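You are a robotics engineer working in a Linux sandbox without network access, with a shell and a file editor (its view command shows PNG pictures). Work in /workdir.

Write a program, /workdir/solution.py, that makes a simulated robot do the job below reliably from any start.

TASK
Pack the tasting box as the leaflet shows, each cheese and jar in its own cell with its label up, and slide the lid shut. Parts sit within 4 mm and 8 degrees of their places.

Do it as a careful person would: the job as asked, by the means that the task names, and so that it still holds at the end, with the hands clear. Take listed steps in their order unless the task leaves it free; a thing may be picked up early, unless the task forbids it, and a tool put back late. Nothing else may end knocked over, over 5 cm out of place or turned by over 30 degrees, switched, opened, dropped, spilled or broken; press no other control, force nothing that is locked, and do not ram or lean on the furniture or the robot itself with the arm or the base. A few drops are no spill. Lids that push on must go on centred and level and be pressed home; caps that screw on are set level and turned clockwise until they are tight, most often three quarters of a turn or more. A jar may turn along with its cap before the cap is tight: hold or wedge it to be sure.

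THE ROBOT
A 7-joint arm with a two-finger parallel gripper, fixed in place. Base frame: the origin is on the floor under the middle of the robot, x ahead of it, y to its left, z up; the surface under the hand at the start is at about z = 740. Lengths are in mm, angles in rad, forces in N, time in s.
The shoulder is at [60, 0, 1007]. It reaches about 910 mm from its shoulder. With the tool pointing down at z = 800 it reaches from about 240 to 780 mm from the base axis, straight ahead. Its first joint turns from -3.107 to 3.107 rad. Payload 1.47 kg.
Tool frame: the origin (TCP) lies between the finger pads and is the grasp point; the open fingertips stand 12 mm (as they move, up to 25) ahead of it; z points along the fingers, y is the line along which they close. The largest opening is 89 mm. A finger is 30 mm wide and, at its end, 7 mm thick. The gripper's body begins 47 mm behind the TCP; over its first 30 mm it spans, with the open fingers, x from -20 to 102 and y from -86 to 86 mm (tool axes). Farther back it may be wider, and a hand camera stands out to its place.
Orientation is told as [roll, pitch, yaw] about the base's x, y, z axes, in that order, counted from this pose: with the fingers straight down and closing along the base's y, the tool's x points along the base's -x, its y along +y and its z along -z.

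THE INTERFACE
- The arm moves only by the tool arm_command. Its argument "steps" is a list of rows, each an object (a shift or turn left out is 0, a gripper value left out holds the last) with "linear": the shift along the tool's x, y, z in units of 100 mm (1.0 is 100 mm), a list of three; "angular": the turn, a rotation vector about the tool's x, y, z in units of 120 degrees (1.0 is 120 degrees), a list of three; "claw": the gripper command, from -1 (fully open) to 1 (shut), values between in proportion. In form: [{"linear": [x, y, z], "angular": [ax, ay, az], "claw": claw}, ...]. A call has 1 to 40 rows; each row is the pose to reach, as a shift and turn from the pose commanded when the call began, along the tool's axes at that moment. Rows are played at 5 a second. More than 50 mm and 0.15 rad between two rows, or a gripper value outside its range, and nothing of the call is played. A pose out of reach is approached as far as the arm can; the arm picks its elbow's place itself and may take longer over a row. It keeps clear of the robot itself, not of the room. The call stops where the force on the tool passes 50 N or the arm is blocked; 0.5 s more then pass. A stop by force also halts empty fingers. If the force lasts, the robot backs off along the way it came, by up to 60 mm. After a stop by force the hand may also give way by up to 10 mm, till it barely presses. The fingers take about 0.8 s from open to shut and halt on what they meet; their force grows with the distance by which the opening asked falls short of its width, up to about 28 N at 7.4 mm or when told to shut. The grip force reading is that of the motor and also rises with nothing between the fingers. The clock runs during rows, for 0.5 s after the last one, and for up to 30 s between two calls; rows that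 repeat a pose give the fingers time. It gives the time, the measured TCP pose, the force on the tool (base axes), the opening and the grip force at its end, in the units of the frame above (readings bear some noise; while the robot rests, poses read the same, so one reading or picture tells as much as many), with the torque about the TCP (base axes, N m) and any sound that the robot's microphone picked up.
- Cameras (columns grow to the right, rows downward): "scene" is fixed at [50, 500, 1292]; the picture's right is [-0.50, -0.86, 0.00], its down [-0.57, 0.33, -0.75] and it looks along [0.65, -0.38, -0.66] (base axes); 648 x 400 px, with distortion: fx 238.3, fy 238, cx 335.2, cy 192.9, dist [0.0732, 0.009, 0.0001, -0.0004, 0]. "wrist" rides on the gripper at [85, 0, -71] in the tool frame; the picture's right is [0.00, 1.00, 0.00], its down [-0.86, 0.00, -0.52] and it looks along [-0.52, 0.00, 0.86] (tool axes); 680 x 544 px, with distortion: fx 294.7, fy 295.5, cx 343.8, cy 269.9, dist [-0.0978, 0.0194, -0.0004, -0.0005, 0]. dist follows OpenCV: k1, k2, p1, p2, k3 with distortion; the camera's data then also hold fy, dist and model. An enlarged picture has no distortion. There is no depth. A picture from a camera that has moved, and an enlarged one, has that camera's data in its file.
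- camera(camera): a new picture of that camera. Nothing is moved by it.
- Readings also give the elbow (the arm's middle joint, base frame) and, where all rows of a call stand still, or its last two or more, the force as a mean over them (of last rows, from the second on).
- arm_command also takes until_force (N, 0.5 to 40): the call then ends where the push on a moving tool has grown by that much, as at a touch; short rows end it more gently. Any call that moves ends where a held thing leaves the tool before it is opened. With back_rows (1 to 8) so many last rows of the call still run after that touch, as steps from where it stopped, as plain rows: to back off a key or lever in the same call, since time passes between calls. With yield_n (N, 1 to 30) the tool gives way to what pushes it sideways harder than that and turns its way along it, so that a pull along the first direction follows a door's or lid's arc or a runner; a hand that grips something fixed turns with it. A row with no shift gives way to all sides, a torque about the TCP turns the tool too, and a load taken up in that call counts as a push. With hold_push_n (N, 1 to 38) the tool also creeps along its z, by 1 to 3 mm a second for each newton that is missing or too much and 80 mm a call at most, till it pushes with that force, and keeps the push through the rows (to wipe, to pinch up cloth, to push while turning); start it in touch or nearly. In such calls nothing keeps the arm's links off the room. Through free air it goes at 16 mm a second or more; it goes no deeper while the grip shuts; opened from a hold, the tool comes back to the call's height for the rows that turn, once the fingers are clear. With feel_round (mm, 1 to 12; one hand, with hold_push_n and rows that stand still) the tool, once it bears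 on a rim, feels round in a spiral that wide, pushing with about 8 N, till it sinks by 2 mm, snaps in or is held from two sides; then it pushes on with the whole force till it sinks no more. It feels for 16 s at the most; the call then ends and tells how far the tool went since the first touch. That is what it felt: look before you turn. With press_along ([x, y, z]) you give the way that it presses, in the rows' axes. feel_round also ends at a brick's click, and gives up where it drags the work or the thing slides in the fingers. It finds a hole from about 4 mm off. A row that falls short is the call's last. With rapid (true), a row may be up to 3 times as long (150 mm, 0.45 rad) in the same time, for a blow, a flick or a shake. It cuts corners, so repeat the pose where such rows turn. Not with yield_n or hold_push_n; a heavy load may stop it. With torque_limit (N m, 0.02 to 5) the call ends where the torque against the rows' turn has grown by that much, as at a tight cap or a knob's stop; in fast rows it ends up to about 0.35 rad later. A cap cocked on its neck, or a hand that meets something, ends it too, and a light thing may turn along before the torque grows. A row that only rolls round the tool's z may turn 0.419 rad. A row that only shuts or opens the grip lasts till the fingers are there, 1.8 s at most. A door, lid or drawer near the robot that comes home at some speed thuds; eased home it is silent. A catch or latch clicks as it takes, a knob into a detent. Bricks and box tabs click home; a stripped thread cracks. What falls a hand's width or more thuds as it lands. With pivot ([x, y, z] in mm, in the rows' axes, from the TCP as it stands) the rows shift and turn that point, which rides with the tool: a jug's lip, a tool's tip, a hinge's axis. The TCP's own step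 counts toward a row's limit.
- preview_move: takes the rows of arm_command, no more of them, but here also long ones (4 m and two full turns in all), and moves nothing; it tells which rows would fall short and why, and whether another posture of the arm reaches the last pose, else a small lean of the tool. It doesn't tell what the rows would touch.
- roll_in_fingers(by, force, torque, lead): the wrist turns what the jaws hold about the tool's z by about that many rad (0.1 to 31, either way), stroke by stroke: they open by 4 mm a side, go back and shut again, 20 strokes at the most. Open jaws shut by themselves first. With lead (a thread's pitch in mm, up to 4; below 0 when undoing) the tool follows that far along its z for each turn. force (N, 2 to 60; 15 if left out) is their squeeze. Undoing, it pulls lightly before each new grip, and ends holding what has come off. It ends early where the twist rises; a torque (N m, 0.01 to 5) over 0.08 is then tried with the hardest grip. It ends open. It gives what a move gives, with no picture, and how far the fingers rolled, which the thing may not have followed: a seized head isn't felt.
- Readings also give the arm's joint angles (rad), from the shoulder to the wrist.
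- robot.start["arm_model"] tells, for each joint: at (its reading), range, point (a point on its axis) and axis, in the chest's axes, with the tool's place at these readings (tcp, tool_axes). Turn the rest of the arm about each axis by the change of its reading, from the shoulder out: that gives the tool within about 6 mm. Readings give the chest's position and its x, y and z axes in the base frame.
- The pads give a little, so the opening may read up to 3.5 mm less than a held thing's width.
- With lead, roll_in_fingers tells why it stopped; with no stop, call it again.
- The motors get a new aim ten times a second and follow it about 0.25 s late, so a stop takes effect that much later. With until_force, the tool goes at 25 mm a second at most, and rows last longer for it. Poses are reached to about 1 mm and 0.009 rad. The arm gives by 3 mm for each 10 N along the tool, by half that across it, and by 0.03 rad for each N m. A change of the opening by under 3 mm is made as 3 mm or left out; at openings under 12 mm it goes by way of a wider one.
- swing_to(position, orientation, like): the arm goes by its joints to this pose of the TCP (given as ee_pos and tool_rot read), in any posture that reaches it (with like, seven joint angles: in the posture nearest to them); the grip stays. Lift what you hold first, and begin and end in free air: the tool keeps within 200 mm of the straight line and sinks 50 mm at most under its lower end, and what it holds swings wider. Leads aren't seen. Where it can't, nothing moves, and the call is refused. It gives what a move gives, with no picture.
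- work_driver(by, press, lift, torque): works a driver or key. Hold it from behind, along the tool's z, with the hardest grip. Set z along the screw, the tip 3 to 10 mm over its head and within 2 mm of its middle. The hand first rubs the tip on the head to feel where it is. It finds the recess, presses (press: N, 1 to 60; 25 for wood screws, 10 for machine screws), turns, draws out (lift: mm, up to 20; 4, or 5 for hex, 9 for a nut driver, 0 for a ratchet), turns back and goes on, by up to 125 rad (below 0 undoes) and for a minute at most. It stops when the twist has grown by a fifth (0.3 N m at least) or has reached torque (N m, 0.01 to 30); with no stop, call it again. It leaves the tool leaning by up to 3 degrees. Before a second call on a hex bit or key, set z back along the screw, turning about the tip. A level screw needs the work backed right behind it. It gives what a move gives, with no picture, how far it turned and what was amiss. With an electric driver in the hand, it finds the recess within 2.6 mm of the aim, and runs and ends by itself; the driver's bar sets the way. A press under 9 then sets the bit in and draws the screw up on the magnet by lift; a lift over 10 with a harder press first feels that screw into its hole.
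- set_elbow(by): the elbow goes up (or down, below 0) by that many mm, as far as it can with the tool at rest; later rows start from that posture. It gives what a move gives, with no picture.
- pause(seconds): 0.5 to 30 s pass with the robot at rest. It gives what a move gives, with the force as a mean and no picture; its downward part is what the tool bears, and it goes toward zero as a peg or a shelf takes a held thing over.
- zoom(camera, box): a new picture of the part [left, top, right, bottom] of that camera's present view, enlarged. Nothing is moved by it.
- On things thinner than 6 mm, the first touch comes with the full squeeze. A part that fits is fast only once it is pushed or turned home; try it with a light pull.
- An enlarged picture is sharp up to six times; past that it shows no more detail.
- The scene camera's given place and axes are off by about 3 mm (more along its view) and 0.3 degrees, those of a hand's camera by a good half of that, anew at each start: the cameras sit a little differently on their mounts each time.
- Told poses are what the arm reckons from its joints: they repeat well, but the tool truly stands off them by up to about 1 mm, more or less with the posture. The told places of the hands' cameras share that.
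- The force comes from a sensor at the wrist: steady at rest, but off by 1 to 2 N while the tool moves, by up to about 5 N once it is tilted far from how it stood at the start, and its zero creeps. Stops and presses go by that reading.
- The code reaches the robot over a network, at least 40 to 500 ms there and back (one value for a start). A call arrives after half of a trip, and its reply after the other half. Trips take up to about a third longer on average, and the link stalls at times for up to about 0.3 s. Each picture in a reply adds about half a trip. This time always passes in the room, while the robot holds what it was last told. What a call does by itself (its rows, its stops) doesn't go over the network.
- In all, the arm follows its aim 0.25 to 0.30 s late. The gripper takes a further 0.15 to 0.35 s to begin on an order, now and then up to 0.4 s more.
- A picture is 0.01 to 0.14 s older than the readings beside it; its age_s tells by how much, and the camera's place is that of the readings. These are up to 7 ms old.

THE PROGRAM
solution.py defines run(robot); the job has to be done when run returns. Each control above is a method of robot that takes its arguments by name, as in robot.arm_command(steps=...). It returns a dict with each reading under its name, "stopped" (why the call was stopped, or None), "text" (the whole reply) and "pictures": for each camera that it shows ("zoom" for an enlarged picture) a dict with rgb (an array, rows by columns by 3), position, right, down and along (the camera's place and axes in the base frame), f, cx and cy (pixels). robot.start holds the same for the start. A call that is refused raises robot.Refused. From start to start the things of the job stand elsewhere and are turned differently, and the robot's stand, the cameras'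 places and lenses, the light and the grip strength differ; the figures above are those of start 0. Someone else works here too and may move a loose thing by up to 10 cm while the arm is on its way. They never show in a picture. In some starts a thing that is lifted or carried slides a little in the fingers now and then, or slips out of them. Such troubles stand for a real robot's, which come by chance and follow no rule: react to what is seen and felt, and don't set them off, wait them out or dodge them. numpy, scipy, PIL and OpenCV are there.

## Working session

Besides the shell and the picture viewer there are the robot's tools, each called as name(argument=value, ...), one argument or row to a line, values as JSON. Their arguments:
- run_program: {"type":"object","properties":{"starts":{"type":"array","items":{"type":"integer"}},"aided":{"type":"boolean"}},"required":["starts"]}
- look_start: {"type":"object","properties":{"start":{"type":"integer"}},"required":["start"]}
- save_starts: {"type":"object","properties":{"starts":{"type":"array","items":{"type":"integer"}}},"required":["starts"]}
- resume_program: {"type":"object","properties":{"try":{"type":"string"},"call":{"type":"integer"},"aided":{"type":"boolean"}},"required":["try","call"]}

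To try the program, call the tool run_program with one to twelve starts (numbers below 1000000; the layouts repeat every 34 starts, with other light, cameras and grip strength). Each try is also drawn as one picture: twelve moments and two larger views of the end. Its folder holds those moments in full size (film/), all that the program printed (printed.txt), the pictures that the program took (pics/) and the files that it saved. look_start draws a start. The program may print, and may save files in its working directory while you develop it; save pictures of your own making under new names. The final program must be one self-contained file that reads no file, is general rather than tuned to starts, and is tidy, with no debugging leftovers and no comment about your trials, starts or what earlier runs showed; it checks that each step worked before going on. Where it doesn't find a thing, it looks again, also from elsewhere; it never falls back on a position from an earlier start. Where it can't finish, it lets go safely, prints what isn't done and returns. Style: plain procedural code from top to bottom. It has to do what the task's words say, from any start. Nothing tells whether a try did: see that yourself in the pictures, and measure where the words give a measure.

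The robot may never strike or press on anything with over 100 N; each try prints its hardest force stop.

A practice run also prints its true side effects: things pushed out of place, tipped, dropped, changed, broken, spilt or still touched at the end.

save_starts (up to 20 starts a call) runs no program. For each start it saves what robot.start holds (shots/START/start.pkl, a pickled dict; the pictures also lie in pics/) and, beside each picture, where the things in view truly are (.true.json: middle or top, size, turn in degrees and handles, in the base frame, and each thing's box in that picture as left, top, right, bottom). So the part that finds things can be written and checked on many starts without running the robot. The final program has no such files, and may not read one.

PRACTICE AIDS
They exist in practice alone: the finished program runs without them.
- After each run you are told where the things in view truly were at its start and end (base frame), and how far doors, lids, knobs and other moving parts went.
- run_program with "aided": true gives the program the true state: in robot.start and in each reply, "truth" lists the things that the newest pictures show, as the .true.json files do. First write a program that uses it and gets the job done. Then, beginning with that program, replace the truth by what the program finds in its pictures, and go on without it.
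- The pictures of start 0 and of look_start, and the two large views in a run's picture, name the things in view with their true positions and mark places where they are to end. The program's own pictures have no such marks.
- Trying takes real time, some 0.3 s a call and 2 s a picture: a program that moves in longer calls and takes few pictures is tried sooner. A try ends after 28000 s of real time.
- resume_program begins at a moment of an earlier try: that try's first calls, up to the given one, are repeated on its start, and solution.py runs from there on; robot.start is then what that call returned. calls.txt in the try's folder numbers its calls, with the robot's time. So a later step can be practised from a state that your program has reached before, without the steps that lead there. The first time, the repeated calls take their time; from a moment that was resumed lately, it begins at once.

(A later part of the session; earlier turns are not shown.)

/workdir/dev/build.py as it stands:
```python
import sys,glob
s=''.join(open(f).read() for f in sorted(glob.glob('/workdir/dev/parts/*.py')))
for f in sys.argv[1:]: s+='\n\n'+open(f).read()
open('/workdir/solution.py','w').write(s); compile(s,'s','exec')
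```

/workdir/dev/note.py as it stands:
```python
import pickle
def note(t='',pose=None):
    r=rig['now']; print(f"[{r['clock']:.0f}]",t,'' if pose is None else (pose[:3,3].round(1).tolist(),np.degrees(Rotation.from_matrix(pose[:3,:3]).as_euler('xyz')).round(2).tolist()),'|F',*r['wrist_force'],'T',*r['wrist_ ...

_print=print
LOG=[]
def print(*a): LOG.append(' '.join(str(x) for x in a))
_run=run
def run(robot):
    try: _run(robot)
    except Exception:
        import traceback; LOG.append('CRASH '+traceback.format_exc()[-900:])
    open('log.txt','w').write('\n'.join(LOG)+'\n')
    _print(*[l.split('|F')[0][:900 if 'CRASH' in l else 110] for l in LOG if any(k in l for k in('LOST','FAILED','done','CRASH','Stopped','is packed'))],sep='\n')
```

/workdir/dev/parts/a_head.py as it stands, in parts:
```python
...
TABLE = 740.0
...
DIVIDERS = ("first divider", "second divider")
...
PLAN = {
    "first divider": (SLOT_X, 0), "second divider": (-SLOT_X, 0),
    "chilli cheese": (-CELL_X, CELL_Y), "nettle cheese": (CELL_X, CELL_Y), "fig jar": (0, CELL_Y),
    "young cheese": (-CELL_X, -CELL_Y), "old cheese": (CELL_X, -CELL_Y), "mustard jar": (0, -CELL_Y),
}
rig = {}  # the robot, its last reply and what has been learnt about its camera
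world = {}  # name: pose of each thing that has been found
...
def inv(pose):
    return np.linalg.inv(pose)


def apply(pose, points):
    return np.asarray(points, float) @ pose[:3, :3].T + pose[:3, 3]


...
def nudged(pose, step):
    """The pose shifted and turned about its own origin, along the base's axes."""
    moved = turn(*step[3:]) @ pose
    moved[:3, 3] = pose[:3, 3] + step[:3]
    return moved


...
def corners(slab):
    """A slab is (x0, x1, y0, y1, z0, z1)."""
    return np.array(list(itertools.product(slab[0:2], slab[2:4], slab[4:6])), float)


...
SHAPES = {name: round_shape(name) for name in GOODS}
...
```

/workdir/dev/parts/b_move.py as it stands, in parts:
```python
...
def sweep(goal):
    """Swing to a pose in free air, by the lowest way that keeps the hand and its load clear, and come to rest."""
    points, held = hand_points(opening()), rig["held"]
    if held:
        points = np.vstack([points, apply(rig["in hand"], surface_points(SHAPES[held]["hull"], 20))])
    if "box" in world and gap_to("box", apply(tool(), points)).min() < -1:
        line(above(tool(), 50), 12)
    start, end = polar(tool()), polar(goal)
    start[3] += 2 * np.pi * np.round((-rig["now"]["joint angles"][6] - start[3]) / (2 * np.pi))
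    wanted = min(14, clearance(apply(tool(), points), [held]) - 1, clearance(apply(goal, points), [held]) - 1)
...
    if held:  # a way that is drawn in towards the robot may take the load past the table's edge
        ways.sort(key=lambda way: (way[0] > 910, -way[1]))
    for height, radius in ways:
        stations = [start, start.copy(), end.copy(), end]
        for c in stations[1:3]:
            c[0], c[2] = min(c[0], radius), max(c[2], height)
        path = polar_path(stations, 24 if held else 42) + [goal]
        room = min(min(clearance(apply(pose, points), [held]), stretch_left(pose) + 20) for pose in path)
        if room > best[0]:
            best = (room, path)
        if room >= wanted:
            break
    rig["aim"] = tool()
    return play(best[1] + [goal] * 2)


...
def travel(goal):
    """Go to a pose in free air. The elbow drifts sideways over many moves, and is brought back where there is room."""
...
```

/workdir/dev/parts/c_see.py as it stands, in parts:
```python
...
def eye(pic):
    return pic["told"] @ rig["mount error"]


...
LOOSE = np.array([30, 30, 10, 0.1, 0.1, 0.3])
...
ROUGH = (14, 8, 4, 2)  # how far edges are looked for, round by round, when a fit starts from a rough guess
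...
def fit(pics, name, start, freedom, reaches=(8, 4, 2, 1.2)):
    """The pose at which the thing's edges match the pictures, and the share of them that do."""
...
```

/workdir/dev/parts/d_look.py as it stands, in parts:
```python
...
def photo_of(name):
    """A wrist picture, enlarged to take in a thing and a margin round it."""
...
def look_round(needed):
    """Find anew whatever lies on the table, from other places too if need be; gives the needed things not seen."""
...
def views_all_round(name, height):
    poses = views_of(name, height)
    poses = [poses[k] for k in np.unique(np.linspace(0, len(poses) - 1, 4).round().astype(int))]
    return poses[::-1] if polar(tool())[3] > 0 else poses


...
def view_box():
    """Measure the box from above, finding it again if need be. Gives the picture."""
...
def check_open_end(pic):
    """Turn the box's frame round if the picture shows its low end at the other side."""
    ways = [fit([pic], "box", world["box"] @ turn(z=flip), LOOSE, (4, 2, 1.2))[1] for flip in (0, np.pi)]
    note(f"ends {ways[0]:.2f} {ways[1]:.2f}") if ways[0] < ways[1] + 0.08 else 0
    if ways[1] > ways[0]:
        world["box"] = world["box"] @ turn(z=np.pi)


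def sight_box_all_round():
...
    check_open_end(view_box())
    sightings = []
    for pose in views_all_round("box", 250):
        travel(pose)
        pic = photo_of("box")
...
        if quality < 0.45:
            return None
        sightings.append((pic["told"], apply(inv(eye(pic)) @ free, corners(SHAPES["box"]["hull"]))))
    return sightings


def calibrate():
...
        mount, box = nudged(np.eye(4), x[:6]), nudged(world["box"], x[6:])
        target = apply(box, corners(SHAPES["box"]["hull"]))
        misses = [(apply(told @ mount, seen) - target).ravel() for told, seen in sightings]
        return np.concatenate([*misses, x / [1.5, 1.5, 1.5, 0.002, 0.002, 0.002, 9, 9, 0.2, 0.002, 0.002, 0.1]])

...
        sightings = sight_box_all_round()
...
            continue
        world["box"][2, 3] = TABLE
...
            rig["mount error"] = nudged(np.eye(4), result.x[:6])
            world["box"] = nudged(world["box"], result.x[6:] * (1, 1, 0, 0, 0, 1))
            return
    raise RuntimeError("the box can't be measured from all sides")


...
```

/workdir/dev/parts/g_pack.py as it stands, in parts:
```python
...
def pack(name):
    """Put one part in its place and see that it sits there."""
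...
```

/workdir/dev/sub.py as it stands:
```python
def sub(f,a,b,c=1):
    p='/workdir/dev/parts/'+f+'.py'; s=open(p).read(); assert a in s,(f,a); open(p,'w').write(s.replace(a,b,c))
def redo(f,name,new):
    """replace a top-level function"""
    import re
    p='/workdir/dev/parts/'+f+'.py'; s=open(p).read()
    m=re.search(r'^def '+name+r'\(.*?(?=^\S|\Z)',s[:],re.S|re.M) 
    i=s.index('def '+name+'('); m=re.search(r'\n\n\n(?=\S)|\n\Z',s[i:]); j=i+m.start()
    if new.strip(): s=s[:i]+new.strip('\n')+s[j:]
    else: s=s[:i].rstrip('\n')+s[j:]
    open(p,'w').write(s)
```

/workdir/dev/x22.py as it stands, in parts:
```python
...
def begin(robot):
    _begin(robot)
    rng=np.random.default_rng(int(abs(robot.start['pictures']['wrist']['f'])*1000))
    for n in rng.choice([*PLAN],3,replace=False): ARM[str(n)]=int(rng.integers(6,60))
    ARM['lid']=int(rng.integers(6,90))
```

View /workdir/dev/m.png

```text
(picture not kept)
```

```bash
cd /workdir && cat > dev/e.py <<'E'
exec(open('/workdir/dev/sub.py').read())
sub('b_move','''    ways, best = list(itertools.product((0, 870, 910, 960, 1040, 1120), (900, 560, 470, 380, 320))), (-np.inf, [])
''','''    heights = 0, *(max(start[2], end[2]) + more for more in (0, 20)), 910, 960, 1040, 1120
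    ways, best = list(itertools.product(heights, (900, 560, 470, 380, 320))), (-np.inf, [])
''')
redo('d_look','sight_box_all_round','''def sight_box_all_round():
    """The box's corners as the camera sees them from four sides; None if it was lost from sight meanwhile."""
    check_open_end(view_box())
    sightings = []
    for pose in views_all_round("box", 250):
        travel(pose)
        pic = photo_of("box")
        free, quality = fit([pic], "box", world["box"], LOOSE, (*ROUGH, 1.2))
        if quality < 0.45:
            return None
        sightings.append((pic["told"], apply(inv(eye(pic)) @ free, corners(SHAPES["box"]["hull"]))))
    return sightings
''')
redo('d_look','calibrate','''def calibrate():
    """Learn how the wrist camera really sits on its mount. If the sightings disagree, the box has been moved."""
    def errors(x, sightings):
        mount, box = nudged(np.eye(4), x[:6]), nudged(world["box"], x[6:])
        target = apply(box, corners(SHAPES["box"]["hull"]))
        misses = [(apply(told @ mount, seen) - target).ravel() for told, seen in sightings]
        return np.concatenate([*misses, x / [1.5, 1.5, 1.5, 0.002, 0.002, 0.002, 9, 9, 0.2, 0.002, 0.002, 0.1]])

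    for scatter in 0.7, 0.9, 1.2, 2:
        sightings = sight_box_all_round()
        if sightings is None:
            continue
        world["box"][2, 3] = TABLE
        result = least_squares(errors, np.zeros(12), x_scale=[1, 1, 1, 0.01, 0.01, 0.01] * 2, args=[sightings])
        note(f"calibrated {result.x[:6].round(4).tolist()} rms {np.std(result.fun[:-12]):.2f} n {len(sightings)}")
        if np.std(result.fun[:-12]) < scatter:
            rig["mount error"] = nudged(np.eye(4), result.x[:6])
            world["box"] = nudged(world["box"], result.x[6:] * (1, 1, 0, 0, 0, 1))
            return
    raise RuntimeError("the box can't be measured from all sides")
''')
E
python3 dev/e.py; grep -h calibrated runs/0[56]*/log.txt | sed 's/.*rms //; s/ n.*//' | sort -n | awk '{a[NR]=$1}END{print NR,a[1],a[int(NR/2)],a[int(NR*.9)],a[NR-2],a[NR-1],a[NR]}'; grep -h calibrated runs/0[56]*/log.txt | sed 's/.*calibrated \[//; s/\].*//; s/,//g' | awk '{print sqrt($1*$1+$2*$2), $3}' | sort -n | tail -4
cat > dev/x23.py <<'E'
def _run(robot):
    begin(robot); look_round(["box","leaflet","lid",*PLAN]); calibrate(); view_box(); note('done box',world['box'])
    pack(DIVIDERS[0]); print('done')
E
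python3 dev/build.py dev/note.py dev/x23.py
```

```text
71 0.09 0.19 0.37 0.56 0.58 0.62
1.9105 -1.6
1.92094 0.2
2.502 0.3
2.9 1.0
```

run_program(
  starts=[1013],
  aided=true,
)

```text
start 1013: the program ran to its end; ended at 132 s after 49 calls; force stops 0; side effects: none; picture: runs/063_start1013/film.png
truly, at the start (base frame, mm): open tasting box middle [449.0, 89.0, 773.0], turned 101.0 degrees; cross divider middle [612.0, 341.0, 761.0], turned -76.0 degrees; cross divider middle [627.0, 283.0, 761.0], turned -76.0 degrees; baby chilli cheese middle [526.0, 453.0, 760.0], turned -16.0 degrees; mini fig jam jar middle [478.0, 323.0, 762.0], turned -172.0 degrees; baby nettle cheese middle [372.0, 264.0, 760.0], turned -71.0 degrees; baby young cheese middle [332.0, 497.0, 760.0], turned -82.0 degrees; mini mustard jar middle [382.0, 412.0, 762.0], turned 3.0 degrees; baby old cheese middle [274.0, 275.0, 760.0], turned -2.0 degrees; sliding box lid middle [420.0, -128.0, 757.0], turned 177.0 degrees; divider block middle [620.0, 312.0, 748.0], turned -76.0 degrees
truly, at the end (base frame, mm): open tasting box middle [450.0, 90.0, 773.0], turned 100.0 degrees; cross divider middle [444.0, 121.0, 760.0], turned -80.0 degrees; cross divider middle [627.0, 283.0, 761.0], turned -76.0 degrees; baby chilli cheese middle [526.0, 453.0, 760.0], turned -16.0 degrees; mini fig jam jar middle [478.0, 323.0, 762.0], turned -172.0 degrees; baby nettle cheese middle [372.0, 264.0, 760.0], turned -71.0 degrees; baby young cheese middle [332.0, 497.0, 760.0], turned -82.0 degrees; mini mustard jar middle [382.0, 412.0, 762.0], turned 3.0 degrees; baby old cheese middle [274.0, 275.0, 760.0], turned -2.0 degrees; sliding box lid middle [420.0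, -128.0, 757.0], turned 177.0 degrees; divider block middle [620.0, 312.0, 748.0], turned -76.0 degrees; leaflet middle [713.0, -35.0, 873.0], turned -89.0 degrees; lid rest middle [308.0, -216.0, 747.0], turned -86.0 degrees
[76] done box ([449.5, 90.0, 740.0], [0.0, -0.0, 100.55]) 
done
```

```bash
cd /workdir && sed 's/|F.*//' runs/063*/log.txt | cut -c1-140
```

```text
[19] found leaflet 0.37 ([620.9, -34.4, 740.0], [-27.0, -0.0, -88.76]) 
[47] slid box 0.54 -> 0.55 by 3  
[47] spot box q 0.54 moved 4.5 ([453.9, 88.4, 740.0], [0.0, -0.0, 100.53]) 
[73] calibrated [1.7146, 1.3512, 5.078, -0.0006, 0.0004, -0.0001] rms 0.14 n 4  
[76] done box ([449.5, 90.0, 740.0], [0.0, -0.0, 100.55]) 
[76] take first divider [678.45, 0.54, 786.56, -0.29, 0.0, 0.0]  
[82] spot first divider q 1.00 moved 7.2 ([613.0, 342.4, 746.0], [0.0, -0.0, 104.24]) 
[118] stop stopped in row 12: the force on the tool changed by as much as was asked; the commanded pose now lies on the row's line, as far a
[118] divider down ([0.2, -0.2, 12.9], [-0.17, -0.17, -0.33]) 
[128] pressed ([0.2, -0.5, -0.4], [0.17, 0.29, 0.0]) 
[131] sits first divider q 0.94 ([0.3, 0.1, 0.0], [0.0, -0.0, -0.1]) 
done
```

```bash
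cd /workdir && ls dev/parts && wc -l dev/parts/*.py && ls runs | tail -5
```

```text
a_head.py
b_move.py
c_see.py
d_look.py
e_take.py
f_box.py
g_pack.py
h_lid.py
z_run.py
   254 dev/parts/a_head.py
   240 dev/parts/b_move.py
   554 dev/parts/c_see.py
   284 dev/parts/d_look.py
   307 dev/parts/e_take.py
    88 dev/parts/f_box.py
   402 dev/parts/g_pack.py
   210 dev/parts/h_lid.py
    44 dev/parts/z_run.py
  2383 total
062_start1014
062_start1015
062_start1016
062_start1026
063_start1013
```

```bash
cd /workdir && cat dev/parts/a_head.py dev/parts/b_move.py
```

```text
"""Pack the tasting box as its leaflet shows and slide the lid shut.

Lengths are in mm and angles in rad. Poses are 4x4 matrices in the base frame.
A thing's own frame has its origin in the middle of its underside; +x of the box
is its low, open end and +x of the lid is its handle.
"""
import itertools

import cv2
import numpy as np
from scipy import ndimage
from scipy.optimize import least_squares
from scipy.spatial.transform import Rotation

TABLE = 740.0
SHOULDER = np.array([60.0, 0.0, 1007.0])
DOWN = np.diag([-1.0, 1.0, -1.0, 1.0])  # the tool at roll = pitch = yaw = 0
FULL_OPEN = 88.8

FLOOR, WEB_TOP, SILL, GROOVE_TOP, RIM = 5.0, 35.0, 54.0, 60.3, 66.0  # heights in the box
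SLOT_X, CELL_X, CELL_Y = 31.33, 62.67, 32.0
HANDLE_X = 87.5
HANDLE = (HANDLE_X - 7.6, HANDLE_X + 7.6, -59, 59, 5, 18.5)
DIVIDER = (-2, 2, -61, 61, 0, 30)
LID_HOME = 3.5  # x of the shut lid in the box
ASKEW = (-0.008, -0.006, 0.087)  # the lid's roll, pitch and yaw as it enters: its nose's lowest corner leads
PUSH = 1.0  # N; with more than this, the lid is pushing the box along

# name: colour class, radius, height
GOODS = {
    "chilli cheese": ("red", 25.25, 40.0),
    "nettle cheese": ("green", 25.25, 40.0),
    "young cheese": ("yellow", 25.25, 40.0),
    "old cheese": ("black", 25.25, 40.0),
    "fig jar": ("purple", 21.9, 44.0),
    "mustard jar": ("white", 21.9, 44.0),
}
LABEL_RADIUS = 11.74  # of the white disc on a cheese
FLATS = 46.7  # a cheese is this wide, and steadiest, when gripped 22.5 degrees off its label's stripe
OFF_CENTRE = 9.0  # held so far along the pads, a cheese goes into a corner with the fingers clear of both walls
RIGHTING_LEAN, RIGHTING_TURN = -0.5, 1.3  # a fallen thing is gripped at this lean and turned past its tipping point
DIVIDERS = ("first divider", "second divider")

# The leaflet's steps: the dividers, the back row, the front row. name: x and y in the box
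PLAN = {
    "first divider": (SLOT_X, 0), "second divider": (-SLOT_X, 0),
    "chilli cheese": (-CELL_X, CELL_Y), "nettle cheese": (CELL_X, CELL_Y), "fig jar": (0, CELL_Y),
    "young cheese": (-CELL_X, -CELL_Y), "old cheese": (CELL_X, -CELL_Y), "mustard jar": (0, -CELL_Y),
}

rig = {}  # the robot, its last reply and what has been learnt about its camera
world = {}  # name: pose of each thing that has been found


# ---------------------------------------------------------------- geometry

def shift(x=0.0, y=0.0, z=0.0):
    pose = np.eye(4)
    pose[:3, 3] = x, y, z
    return pose


def turn(x=0.0, y=0.0, z=0.0):
    pose = np.eye(4)
    pose[:3, :3] = Rotation.from_rotvec([x, y, z]).as_matrix()
    return pose


def flat_pose(x, y, z, yaw):
    return shift(x, y, z) @ turn(z=yaw)


def inv(pose):
    return np.linalg.inv(pose)


def apply(pose, points):
    return np.asarray(points, float) @ pose[:3, :3].T + pose[:3, 3]


def rotvec(pose):
    return Rotation.from_matrix(pose[:3, :3]).as_rotvec()


def yaw_of(pose):
    return np.arctan2(pose[1, 0], pose[0, 0])


def tilt_of(pose):
    return np.arccos(np.clip(pose[2, 2], -1, 1))


def wrap(angle):
    return (angle + np.pi) % (2 * np.pi) - np.pi


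def unit(v):
    return v / np.maximum(np.linalg.norm(v, axis=-1, keepdims=True), 1e-9)


def apart(a, b):
    return np.linalg.norm(a[:3, 3] - b[:3, 3])


def angle_between(a, b):
    return np.linalg.norm(rotvec(a @ inv(b)))


def nudged(pose, step):
    """The pose shifted and turned about its own origin, along the base's axes."""
    moved = turn(*step[3:]) @ pose
    moved[:3, 3] = pose[:3, 3] + step[:3]
    return moved


def ramp(value, low, high):
    return np.clip((value - low) / (high - low), 0, 1)


def corners(slab):
    """A slab is (x0, x1, y0, y1, z0, z1)."""
    return np.array(list(itertools.product(slab[0:2], slab[2:4], slab[4:6])), float)


def grown(slab, by):
    return np.add(slab, [-by, by] * 3)


def slab_edges(slab):
    c = corners(slab)
    return [(c[i], c[i | bit]) for i in range(8) for bit in (1, 2, 4) if not i & bit]


def both_sides(slab):
    return [slab, (*slab[:2], -slab[3], -slab[2], *slab[4:])]


def chain(*points):
    return list(zip(points, points[1:]))


def mirrored(edges):
    return list(edges) + [(np.multiply(a, (1, -1, 1)), np.multiply(b, (1, -1, 1))) for a, b in edges]


def along_edges(edges, spacing):
    """Evenly spaced points on these edges, and the edge's direction at each."""
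    points, tangents = [], []
    for a, b in np.array(edges, float):
        count = max(1, int(np.linalg.norm(b - a) / spacing))
        points += [a + (b - a) * (k + 0.5) / count for k in range(count)]
        tangents += [unit(b - a)] * count
    return np.array(points), np.array(tangents)


def ray_hits(origin, rays, slabs):
    """Distance along each ray to each slab (rays by slabs), infinite for a miss."""
    bounds = np.asarray(slabs, float).reshape(-1, 3, 2) - origin[None, :, None]
    t = bounds[None] / np.where(np.abs(rays) < 1e-9, 1e-9, rays)[:, None, :, None]
    near, far = t.min(3).max(2), t.max(3).min(2)
    return np.where((near < far) & (near > 0), near, np.inf)


# ---------------------------------------------------------------- shapes

def box_shape():
    slabs = [(-100, 100, -70, 70, 0, FLOOR), (-100, -92, -70, 70, 0, RIM), (92, 100, -70, 70, 0, SILL),
             (-92, 92, -2, 2, 0, WEB_TOP)]
    for slab in (-100, 100, 62, 70, 0, SILL), (-100, 100, 66, 70, 0, RIM), (-100, 100, 62, 70, GROOVE_TOP, RIM):
        slabs += both_sides(slab)
    edges = chain((100, 0, 0), (100, 70, 0), (-100, 70, 0), (-100, 0, 0))
    edges += chain((-100, 0, RIM), (-100, 70, RIM), (100, 70, RIM), (100, 62, RIM), (-92, 62, RIM), (-92, 0, RIM))
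    edges += [((x, 70, 0), (x, 70, RIM)) for x in (-100, 100)]
    edges += [((92, 0, SILL), (92, 62, SILL)), ((100, 0, SILL), (100, 66, SILL))]
    edges += [((a, 2, WEB_TOP), (b, 2, WEB_TOP)) for a, b in ((-92, -36), (-27, 27), (36, 92))]
    return {"slabs": slabs, "colours": ["wood"] * len(slabs), "edges": along_edges(mirrored(edges), 4),
            "hull": (-100, 100, -70, 70, 0, RIM)}


def lid_shape():
    edges = []
    for z in 0, 5:
        edges += chain((-95.5, 0, z), (-95.5, 61, z), (-87.5, 65, z), (95.5, 65, z), (95.5, 0, z))
    return {"slabs": [(-87.5, 95.5, -65, 65, 0, 5), (-95.5, -87.5, -61.5, 61.5, 0, 5), HANDLE],
            "colours": ["wood", "wood", "brown"], "edges": along_edges(mirrored(edges) + slab_edges(HANDLE), 4),
            "creases": False, "hull": (-95.5, 95.5, -65, 65, 0, 19)}


def plate_shape(slab, colour, shown_from=0):
    """A plate, known by its edges above some height."""
    edges = [(np.maximum(a, (-999, -999, shown_from)), b) for a, b in slab_edges(slab) if b[2] >= shown_from]
    return {"slabs": [slab], "colours": [colour], "edges": along_edges(edges, 4), "creases": False, "hull": slab}


def circle(radius, z, count=48):
    around = np.linspace(0, 2 * np.pi, count, endpoint=False)
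    return np.column_stack([radius * np.cos(around), radius * np.sin(around), np.full(count, z)])


def round_shape(name):
    """A cheese is known by its rounded outline and its label, a jar by its cap; once fallen, by its whole outline."""
    colour, radius, height = GOODS[name]
    shape = {"hull": (-radius, radius, -radius, radius, 0, height), "colours": [colour, "pale"]}
    if "jar" in name:
        profile = [(radius, height - 10.3), (radius, height - 0.9), (radius - 0.9, height)]
        foot = [(radius - 2, 0), (radius + 0.5, 3), (radius + 0.5, 28)]
        shape["colours"] = ["light" if colour == "white" else colour]
    else:
        profile, foot = [(radius - 5 + 5 * np.cos(a), z + way * 5 * np.sin(a)) for a in np.linspace(0, np.pi / 2, 4)
                         for z, way in ((5, -1), (height - 5, 1))], []
        shape["label"] = circle(LABEL_RADIUS, height)
    shape["skin"] = np.vstack([circle(*level) for level in profile])
    shape["fallen"] = {"skin": np.vstack([circle(*level) for level in profile + foot]), "colours": ["solid"]}
    return shape


SHEET = turn(x=-np.radians(27.0))  # the leaflet's sheet leans back from its bottom edge
SHAPES = {name: round_shape(name) for name in GOODS}
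SHAPES.update(dict.fromkeys(DIVIDERS, dict(plate_shape(DIVIDER, "brown", 14), fallen=plate_shape(DIVIDER, "brown"))))
SHAPES.update(box=box_shape(), lid=lid_shape(), handle=plate_shape(HANDLE, "brown"),
              leaflet=plate_shape((-210, 210, 0, 1, 0, 297), "paper"))


def outer_points(name, margin=0.0):
    """Points whose convex hull holds a thing with this margin."""
    if name not in GOODS:
        return corners(grown(SHAPES[name]["hull"], margin))
    skin = SHAPES[name]["fallen"]["skin"]
    return skin + margin * unit(skin - (0, 0, GOODS[name][2] / 2))


def middle_of(name, pose):
    return apply(pose, (0, 0, SHAPES[name]["hull"][5] / 2))


def upended(name, pose):
    return pose @ shift(z=SHAPES[name]["hull"][5]) @ turn(y=np.pi)


def fallen(name, pose):
    return name in PLAN and tilt_of(pose) > (0.8 if name in GOODS else 0.15)


def finger_tip(width):
    """How far the fingertips stand ahead of the TCP at this opening."""
    return np.sqrt(55.0 ** 2 - (width / 2 - 8.9) ** 2) - 30.0


def finger_slabs(width):
    tip, half = finger_tip(width), width / 2
    return (both_sides((-16, 16, half, half + 7.5, tip - 40, tip))
            + both_sides((-9, 9, half, half + 15, tip - 40, tip - 7.5))
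            + both_sides((-18, 18, max(half - 8, 0), half + 18, tip - 56, tip - 38))
            + [(-20, 20, -half - 42, half + 42, -80, tip - 52), (-22, 22, -55, 55, -80, -46)])


# ---------------------------------------------------------------- reach and clearance

def surface_points(slab, spacing):
    axes = [np.linspace(a, b, int(np.ceil((b - a) / spacing)) + 1) for a, b in zip(slab[::2], slab[1::2])]
    points = np.array(list(itertools.product(*axes)))
    return points[np.any((points == slab[::2]) | (points == slab[1::2]), axis=1)]


def hand_points(width):
    """Points on the hand, its camera and the wrist, in the tool frame."""
    slabs = finger_slabs(width) + [(50, 104, -28, 28, -115, -47), (-45, 45, -56, 56, -200, -75),
                                   (-55, 55, -55, 55, -300, -200)]
    return np.vstack([surface_points(slab, 8 if k < 6 else 25) for k, slab in enumerate(slabs)])


def gap_to_slab(slab, points):
    beyond = np.maximum(slab[::2] - points, points - slab[1::2])
    return np.linalg.norm(beyond.clip(0), axis=-1) + beyond.max(-1).clip(None, 0)


def gap_to(name, points, hollow=False):
    """Distance from each point to a thing, negative inside it. The box counts as solid unless told otherwise."""
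    local, hull = apply(inv(world[name]), points), SHAPES[name]["hull"]
    if name in GOODS:
        radial = np.stack([np.hypot(local[..., 0], local[..., 1]), local[..., 2]], axis=-1)
        return gap_to_slab((-99, min(hull[1], FLATS / 2), *hull[4:]), radial)
    if name == "leaflet":
        return gap_to_slab((-210, 210, 0, 130, -60, 297), local)
    return np.min([gap_to_slab(slab, local) for slab in (SHAPES[name]["slabs"] if hollow else [hull])], axis=0)


def clearance(points, skip=(), hollow=False):
    """The least distance from these points to the robot's foot and the things found so far."""
    foot = np.hypot(*(points[..., :2] - SHOULDER[:2]).T).min() - 90
    return min([foot] + [gap_to(name, points, hollow).min() for name in world if name not in skip])


def split_lean(pose):
    """A tool pose as its lean from upright (a level rotation vector) and its yaw."""
    axis = np.cross((0, 0, 1), -pose[:3, 2])
    lean = unit(axis) * np.arctan2(np.linalg.norm(axis), -pose[2, 2])
    return lean, yaw_of(turn(*-lean) @ pose @ DOWN)


def polar(pose):
    """Radius, bearing and height about the first joint; the last joint's turn; the lean seen along the bearing."""
    x, y, z = pose[:3, 3] - (SHOULDER[0], 0, 0)
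    bearing = np.arctan2(y, x)
    lean, yaw = split_lean(pose)
    return np.array([np.hypot(x, y), bearing, z, wrap(yaw - bearing - np.pi), *apply(turn(z=-bearing), lean)[:2]])


def from_polar(c):
    return (shift(SHOULDER[0]) @ turn(z=c[1]) @ shift(c[0], 0, c[2]) @ turn(c[4], c[5])
            @ turn(z=c[3] + np.pi) @ DOWN)


def stretch_left(pose):
    """How much farther the wrist could get from the shoulder at this tool pose."""
    x, y, z = apply(inv(pose), SHOULDER)
    return 648 - np.hypot(np.hypot(x, y) - 76, z + 247)


def reach_margin(pose):
    """Room to spare (mm) against full stretch, the robot's own body and the last joint's stop."""
    c, wrist = polar(pose), apply(pose, (0, 0, -247)) - SHOULDER
    return min(stretch_left(pose) - 12, c[0] - 200, np.hypot(*wrist[:2]) - 180, (2.7 - abs(c[3])) * 100)


def upright(x, y, z, yaw):
    return flat_pose(x, y, z, yaw) @ DOWN


def raised(pose, by):
    return shift(z=by) @ pose


def above(pose, height):
    """A tool pose this much higher, drawn in towards the robot if it is out of reach."""
    c = polar(raised(pose, height))
    while stretch_left(from_polar(c)) < 14 and c[0] > 300:
        c[0] -= 5
    return from_polar(c)


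# ---------------------------------------------------------------- moving

def call(control, **arguments):
    reply = getattr(rig["robot"], control)(**arguments)
    if "ee_pos" in reply:
        rig["now"] = reply
    return reply


def tool():
    pose = shift(*rig["now"]["ee_pos"])
    pose[:3, :3] = Rotation.from_euler("xyz", rig["now"]["tool_rot"]).as_matrix()
    return pose @ DOWN


def opening():
    return float(np.clip(rig["now"]["gripper_width"], 0, FULL_OPEN))


def claw_for(width):
    return float(np.clip(1 - 2 * width / FULL_OPEN, -1, 1))


def play(poses, width=None, **options):
    """Run through these tool poses, one per row; gives the reason if the arm was stopped.

    Rows count from the last aim rather than from the measured pose, which would make the hand hunt.
    """
    while poses:
        rows = []
        for pose in poses[:40]:
            step = inv(rig["aim"]) @ pose
            if np.linalg.norm(rotvec(step)) > 2.5:
                break
            rows.append({"linear": (step[:3, 3] / 100).tolist(), "angular": (rotvec(step) / np.radians(120)).tolist()})
            if width is not None:
                rows[-1]["claw"] = claw_for(width)
        stopped = call("arm_command", steps=rows, **options)["stopped"]
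        rig["aim"], poses = poses[len(rows) - 1], poses[len(rows):]
        if not stopped and (apart(tool(), rig["aim"]) > 15 or angle_between(tool(), rig["aim"]) > 0.06):
            stopped = "fell short"
        if stopped:
            note("stop " + stopped)
            rig["aim"] = tool()
            return stopped
    return None


def between(start, goal, step):
    change = np.concatenate([goal[:3, 3] - start[:3, 3], rotvec(goal @ inv(start))])
    count = int(np.ceil(max(np.linalg.norm(change[:3]) / step, np.linalg.norm(change[3:]) / min(0.12, step / 100), 1)))
    return [nudged(start, change * k / count) for k in range(1, count + 1)]


def route(goals, step, rest=1, **options):
    """Go straight from pose to pose, by step mm per row, and stay at the last for some rows."""
    poses = [pose for a, b in chain(rig["aim"], *goals) for pose in between(a, b, step)]
    return play(poses + [goals[-1]] * rest, **options)


def line(goal, step=25.0, rest=1, **options):
    return route([goal], step, rest, **options)


def settle(goal):
    """Go to a pose and take out what is left between the tool and it."""
    if apart(rig["aim"], goal) > 2 or angle_between(rig["aim"], goal) > 0.01:
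        line(goal, 15)
    for _ in range(3):
        askew = angle_between(tool(), goal) > 0.006
        if apart(tool(), goal) < 0.45 and not askew:
            break
        rig["aim"] = tool() if askew else shift(*(tool() - rig["aim"])[:3, 3]) @ rig["aim"]
        line(goal)


def grip(width):
    call("arm_command", steps=[{"claw": claw_for(width)}] * 2)


def open_wide():
    if not rig["held"] and opening() < 80:
        grip(FULL_OPEN)


def polar_path(stations, step):
    poses = []
    for a, b in zip(stations, stations[1:]):
        d = b - a
        length = np.linalg.norm([d[0], d[1] * max(a[0], b[0]), d[2]])
        angle = abs(d[1] + d[3]) + np.hypot(d[4], d[5]) + abs(d[1]) * max(np.hypot(*a[4:]), np.hypot(*b[4:]))
        count = int(np.ceil(max(length / step, angle / (step * 0.003)) - 0.01))
        poses += [from_polar(a + d * k / count) for k in range(1, count + 1)]
    return poses


def sweep(goal):
    """Swing to a pose in free air, by the lowest way that keeps the hand and its load clear, and come to rest."""
    points, held = hand_points(opening()), rig["held"]
    if held:
        points = np.vstack([points, apply(rig["in hand"], surface_points(SHAPES[held]["hull"], 20))])
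    if "box" in world and gap_to("box", apply(tool(), points)).min() < -1:
        line(above(tool(), 50), 12)
    start, end = polar(tool()), polar(goal)
    start[3] += 2 * np.pi * np.round((-rig["now"]["joint angles"][6] - start[3]) / (2 * np.pi))
    wanted = min(14, clearance(apply(tool(), points), [held]) - 1, clearance(apply(goal, points), [held]) - 1)
    heights = 0, *(max(start[2], end[2]) + more for more in (0, 20)), 910, 960, 1040, 1120
    ways, best = list(itertools.product(heights, (900, 560, 470, 380, 320))), (-np.inf, [])
    if held:  # a way that is drawn in towards the robot may take the load past the table's edge
        ways.sort(key=lambda way: (way[0] > 910, -way[1]))
    for height, radius in ways:
        stations = [start, start.copy(), end.copy(), end]
        for c in stations[1:3]:
            c[0], c[2] = min(c[0], radius), max(c[2], height)
        path = polar_path(stations, 24 if held else 42) + [goal]
        room = min(min(clearance(apply(pose, points), [held]), stretch_left(pose) + 20) for pose in path)
        if room > best[0]:
            best = (room, path)
        if room >= wanted:
            break
    rig["aim"] = tool()
    return play(best[1] + [goal] * 2)


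def elbow_drift():
    return abs(rig["now"]["joint angles"][2])


def square_elbow():
    """Swing the elbow back into the upright plane through the hand, where all joints have room to spare."""
    pose, joints = rig["aim"], rig["now"]["joint angles"]
    _, bearing, _, twist = polar(pose)[:4]
    like = [bearing, joints[1] * np.cos(joints[2]), 0, joints[3], 0, joints[5], -twist]
    try:
        call("swing_to", position=pose[:3, 3].tolist(), like=[float(angle) for angle in like],
             orientation=Rotation.from_matrix((pose @ DOWN)[:3, :3]).as_euler("xyz").tolist())
    except rig["robot"].Refused:
        note("elbow refused")
        return
    rig["aim"] = tool()


def travel(goal):
    """Go to a pose in free air. The elbow drifts sideways over many moves, and is brought back where there is room."""
    stopped = sweep(goal)
    if elbow_drift() > 1.1:
        still_held()
        sweep(from_polar([420, polar(goal)[1], TABLE + 440, 0, 0, 0]))
        square_elbow()
        return sweep(goal)
    if elbow_drift() > 0.4 and not rig["held"] and goal[2, 3] > TABLE + 120:
        square_elbow()
    return stopped
```

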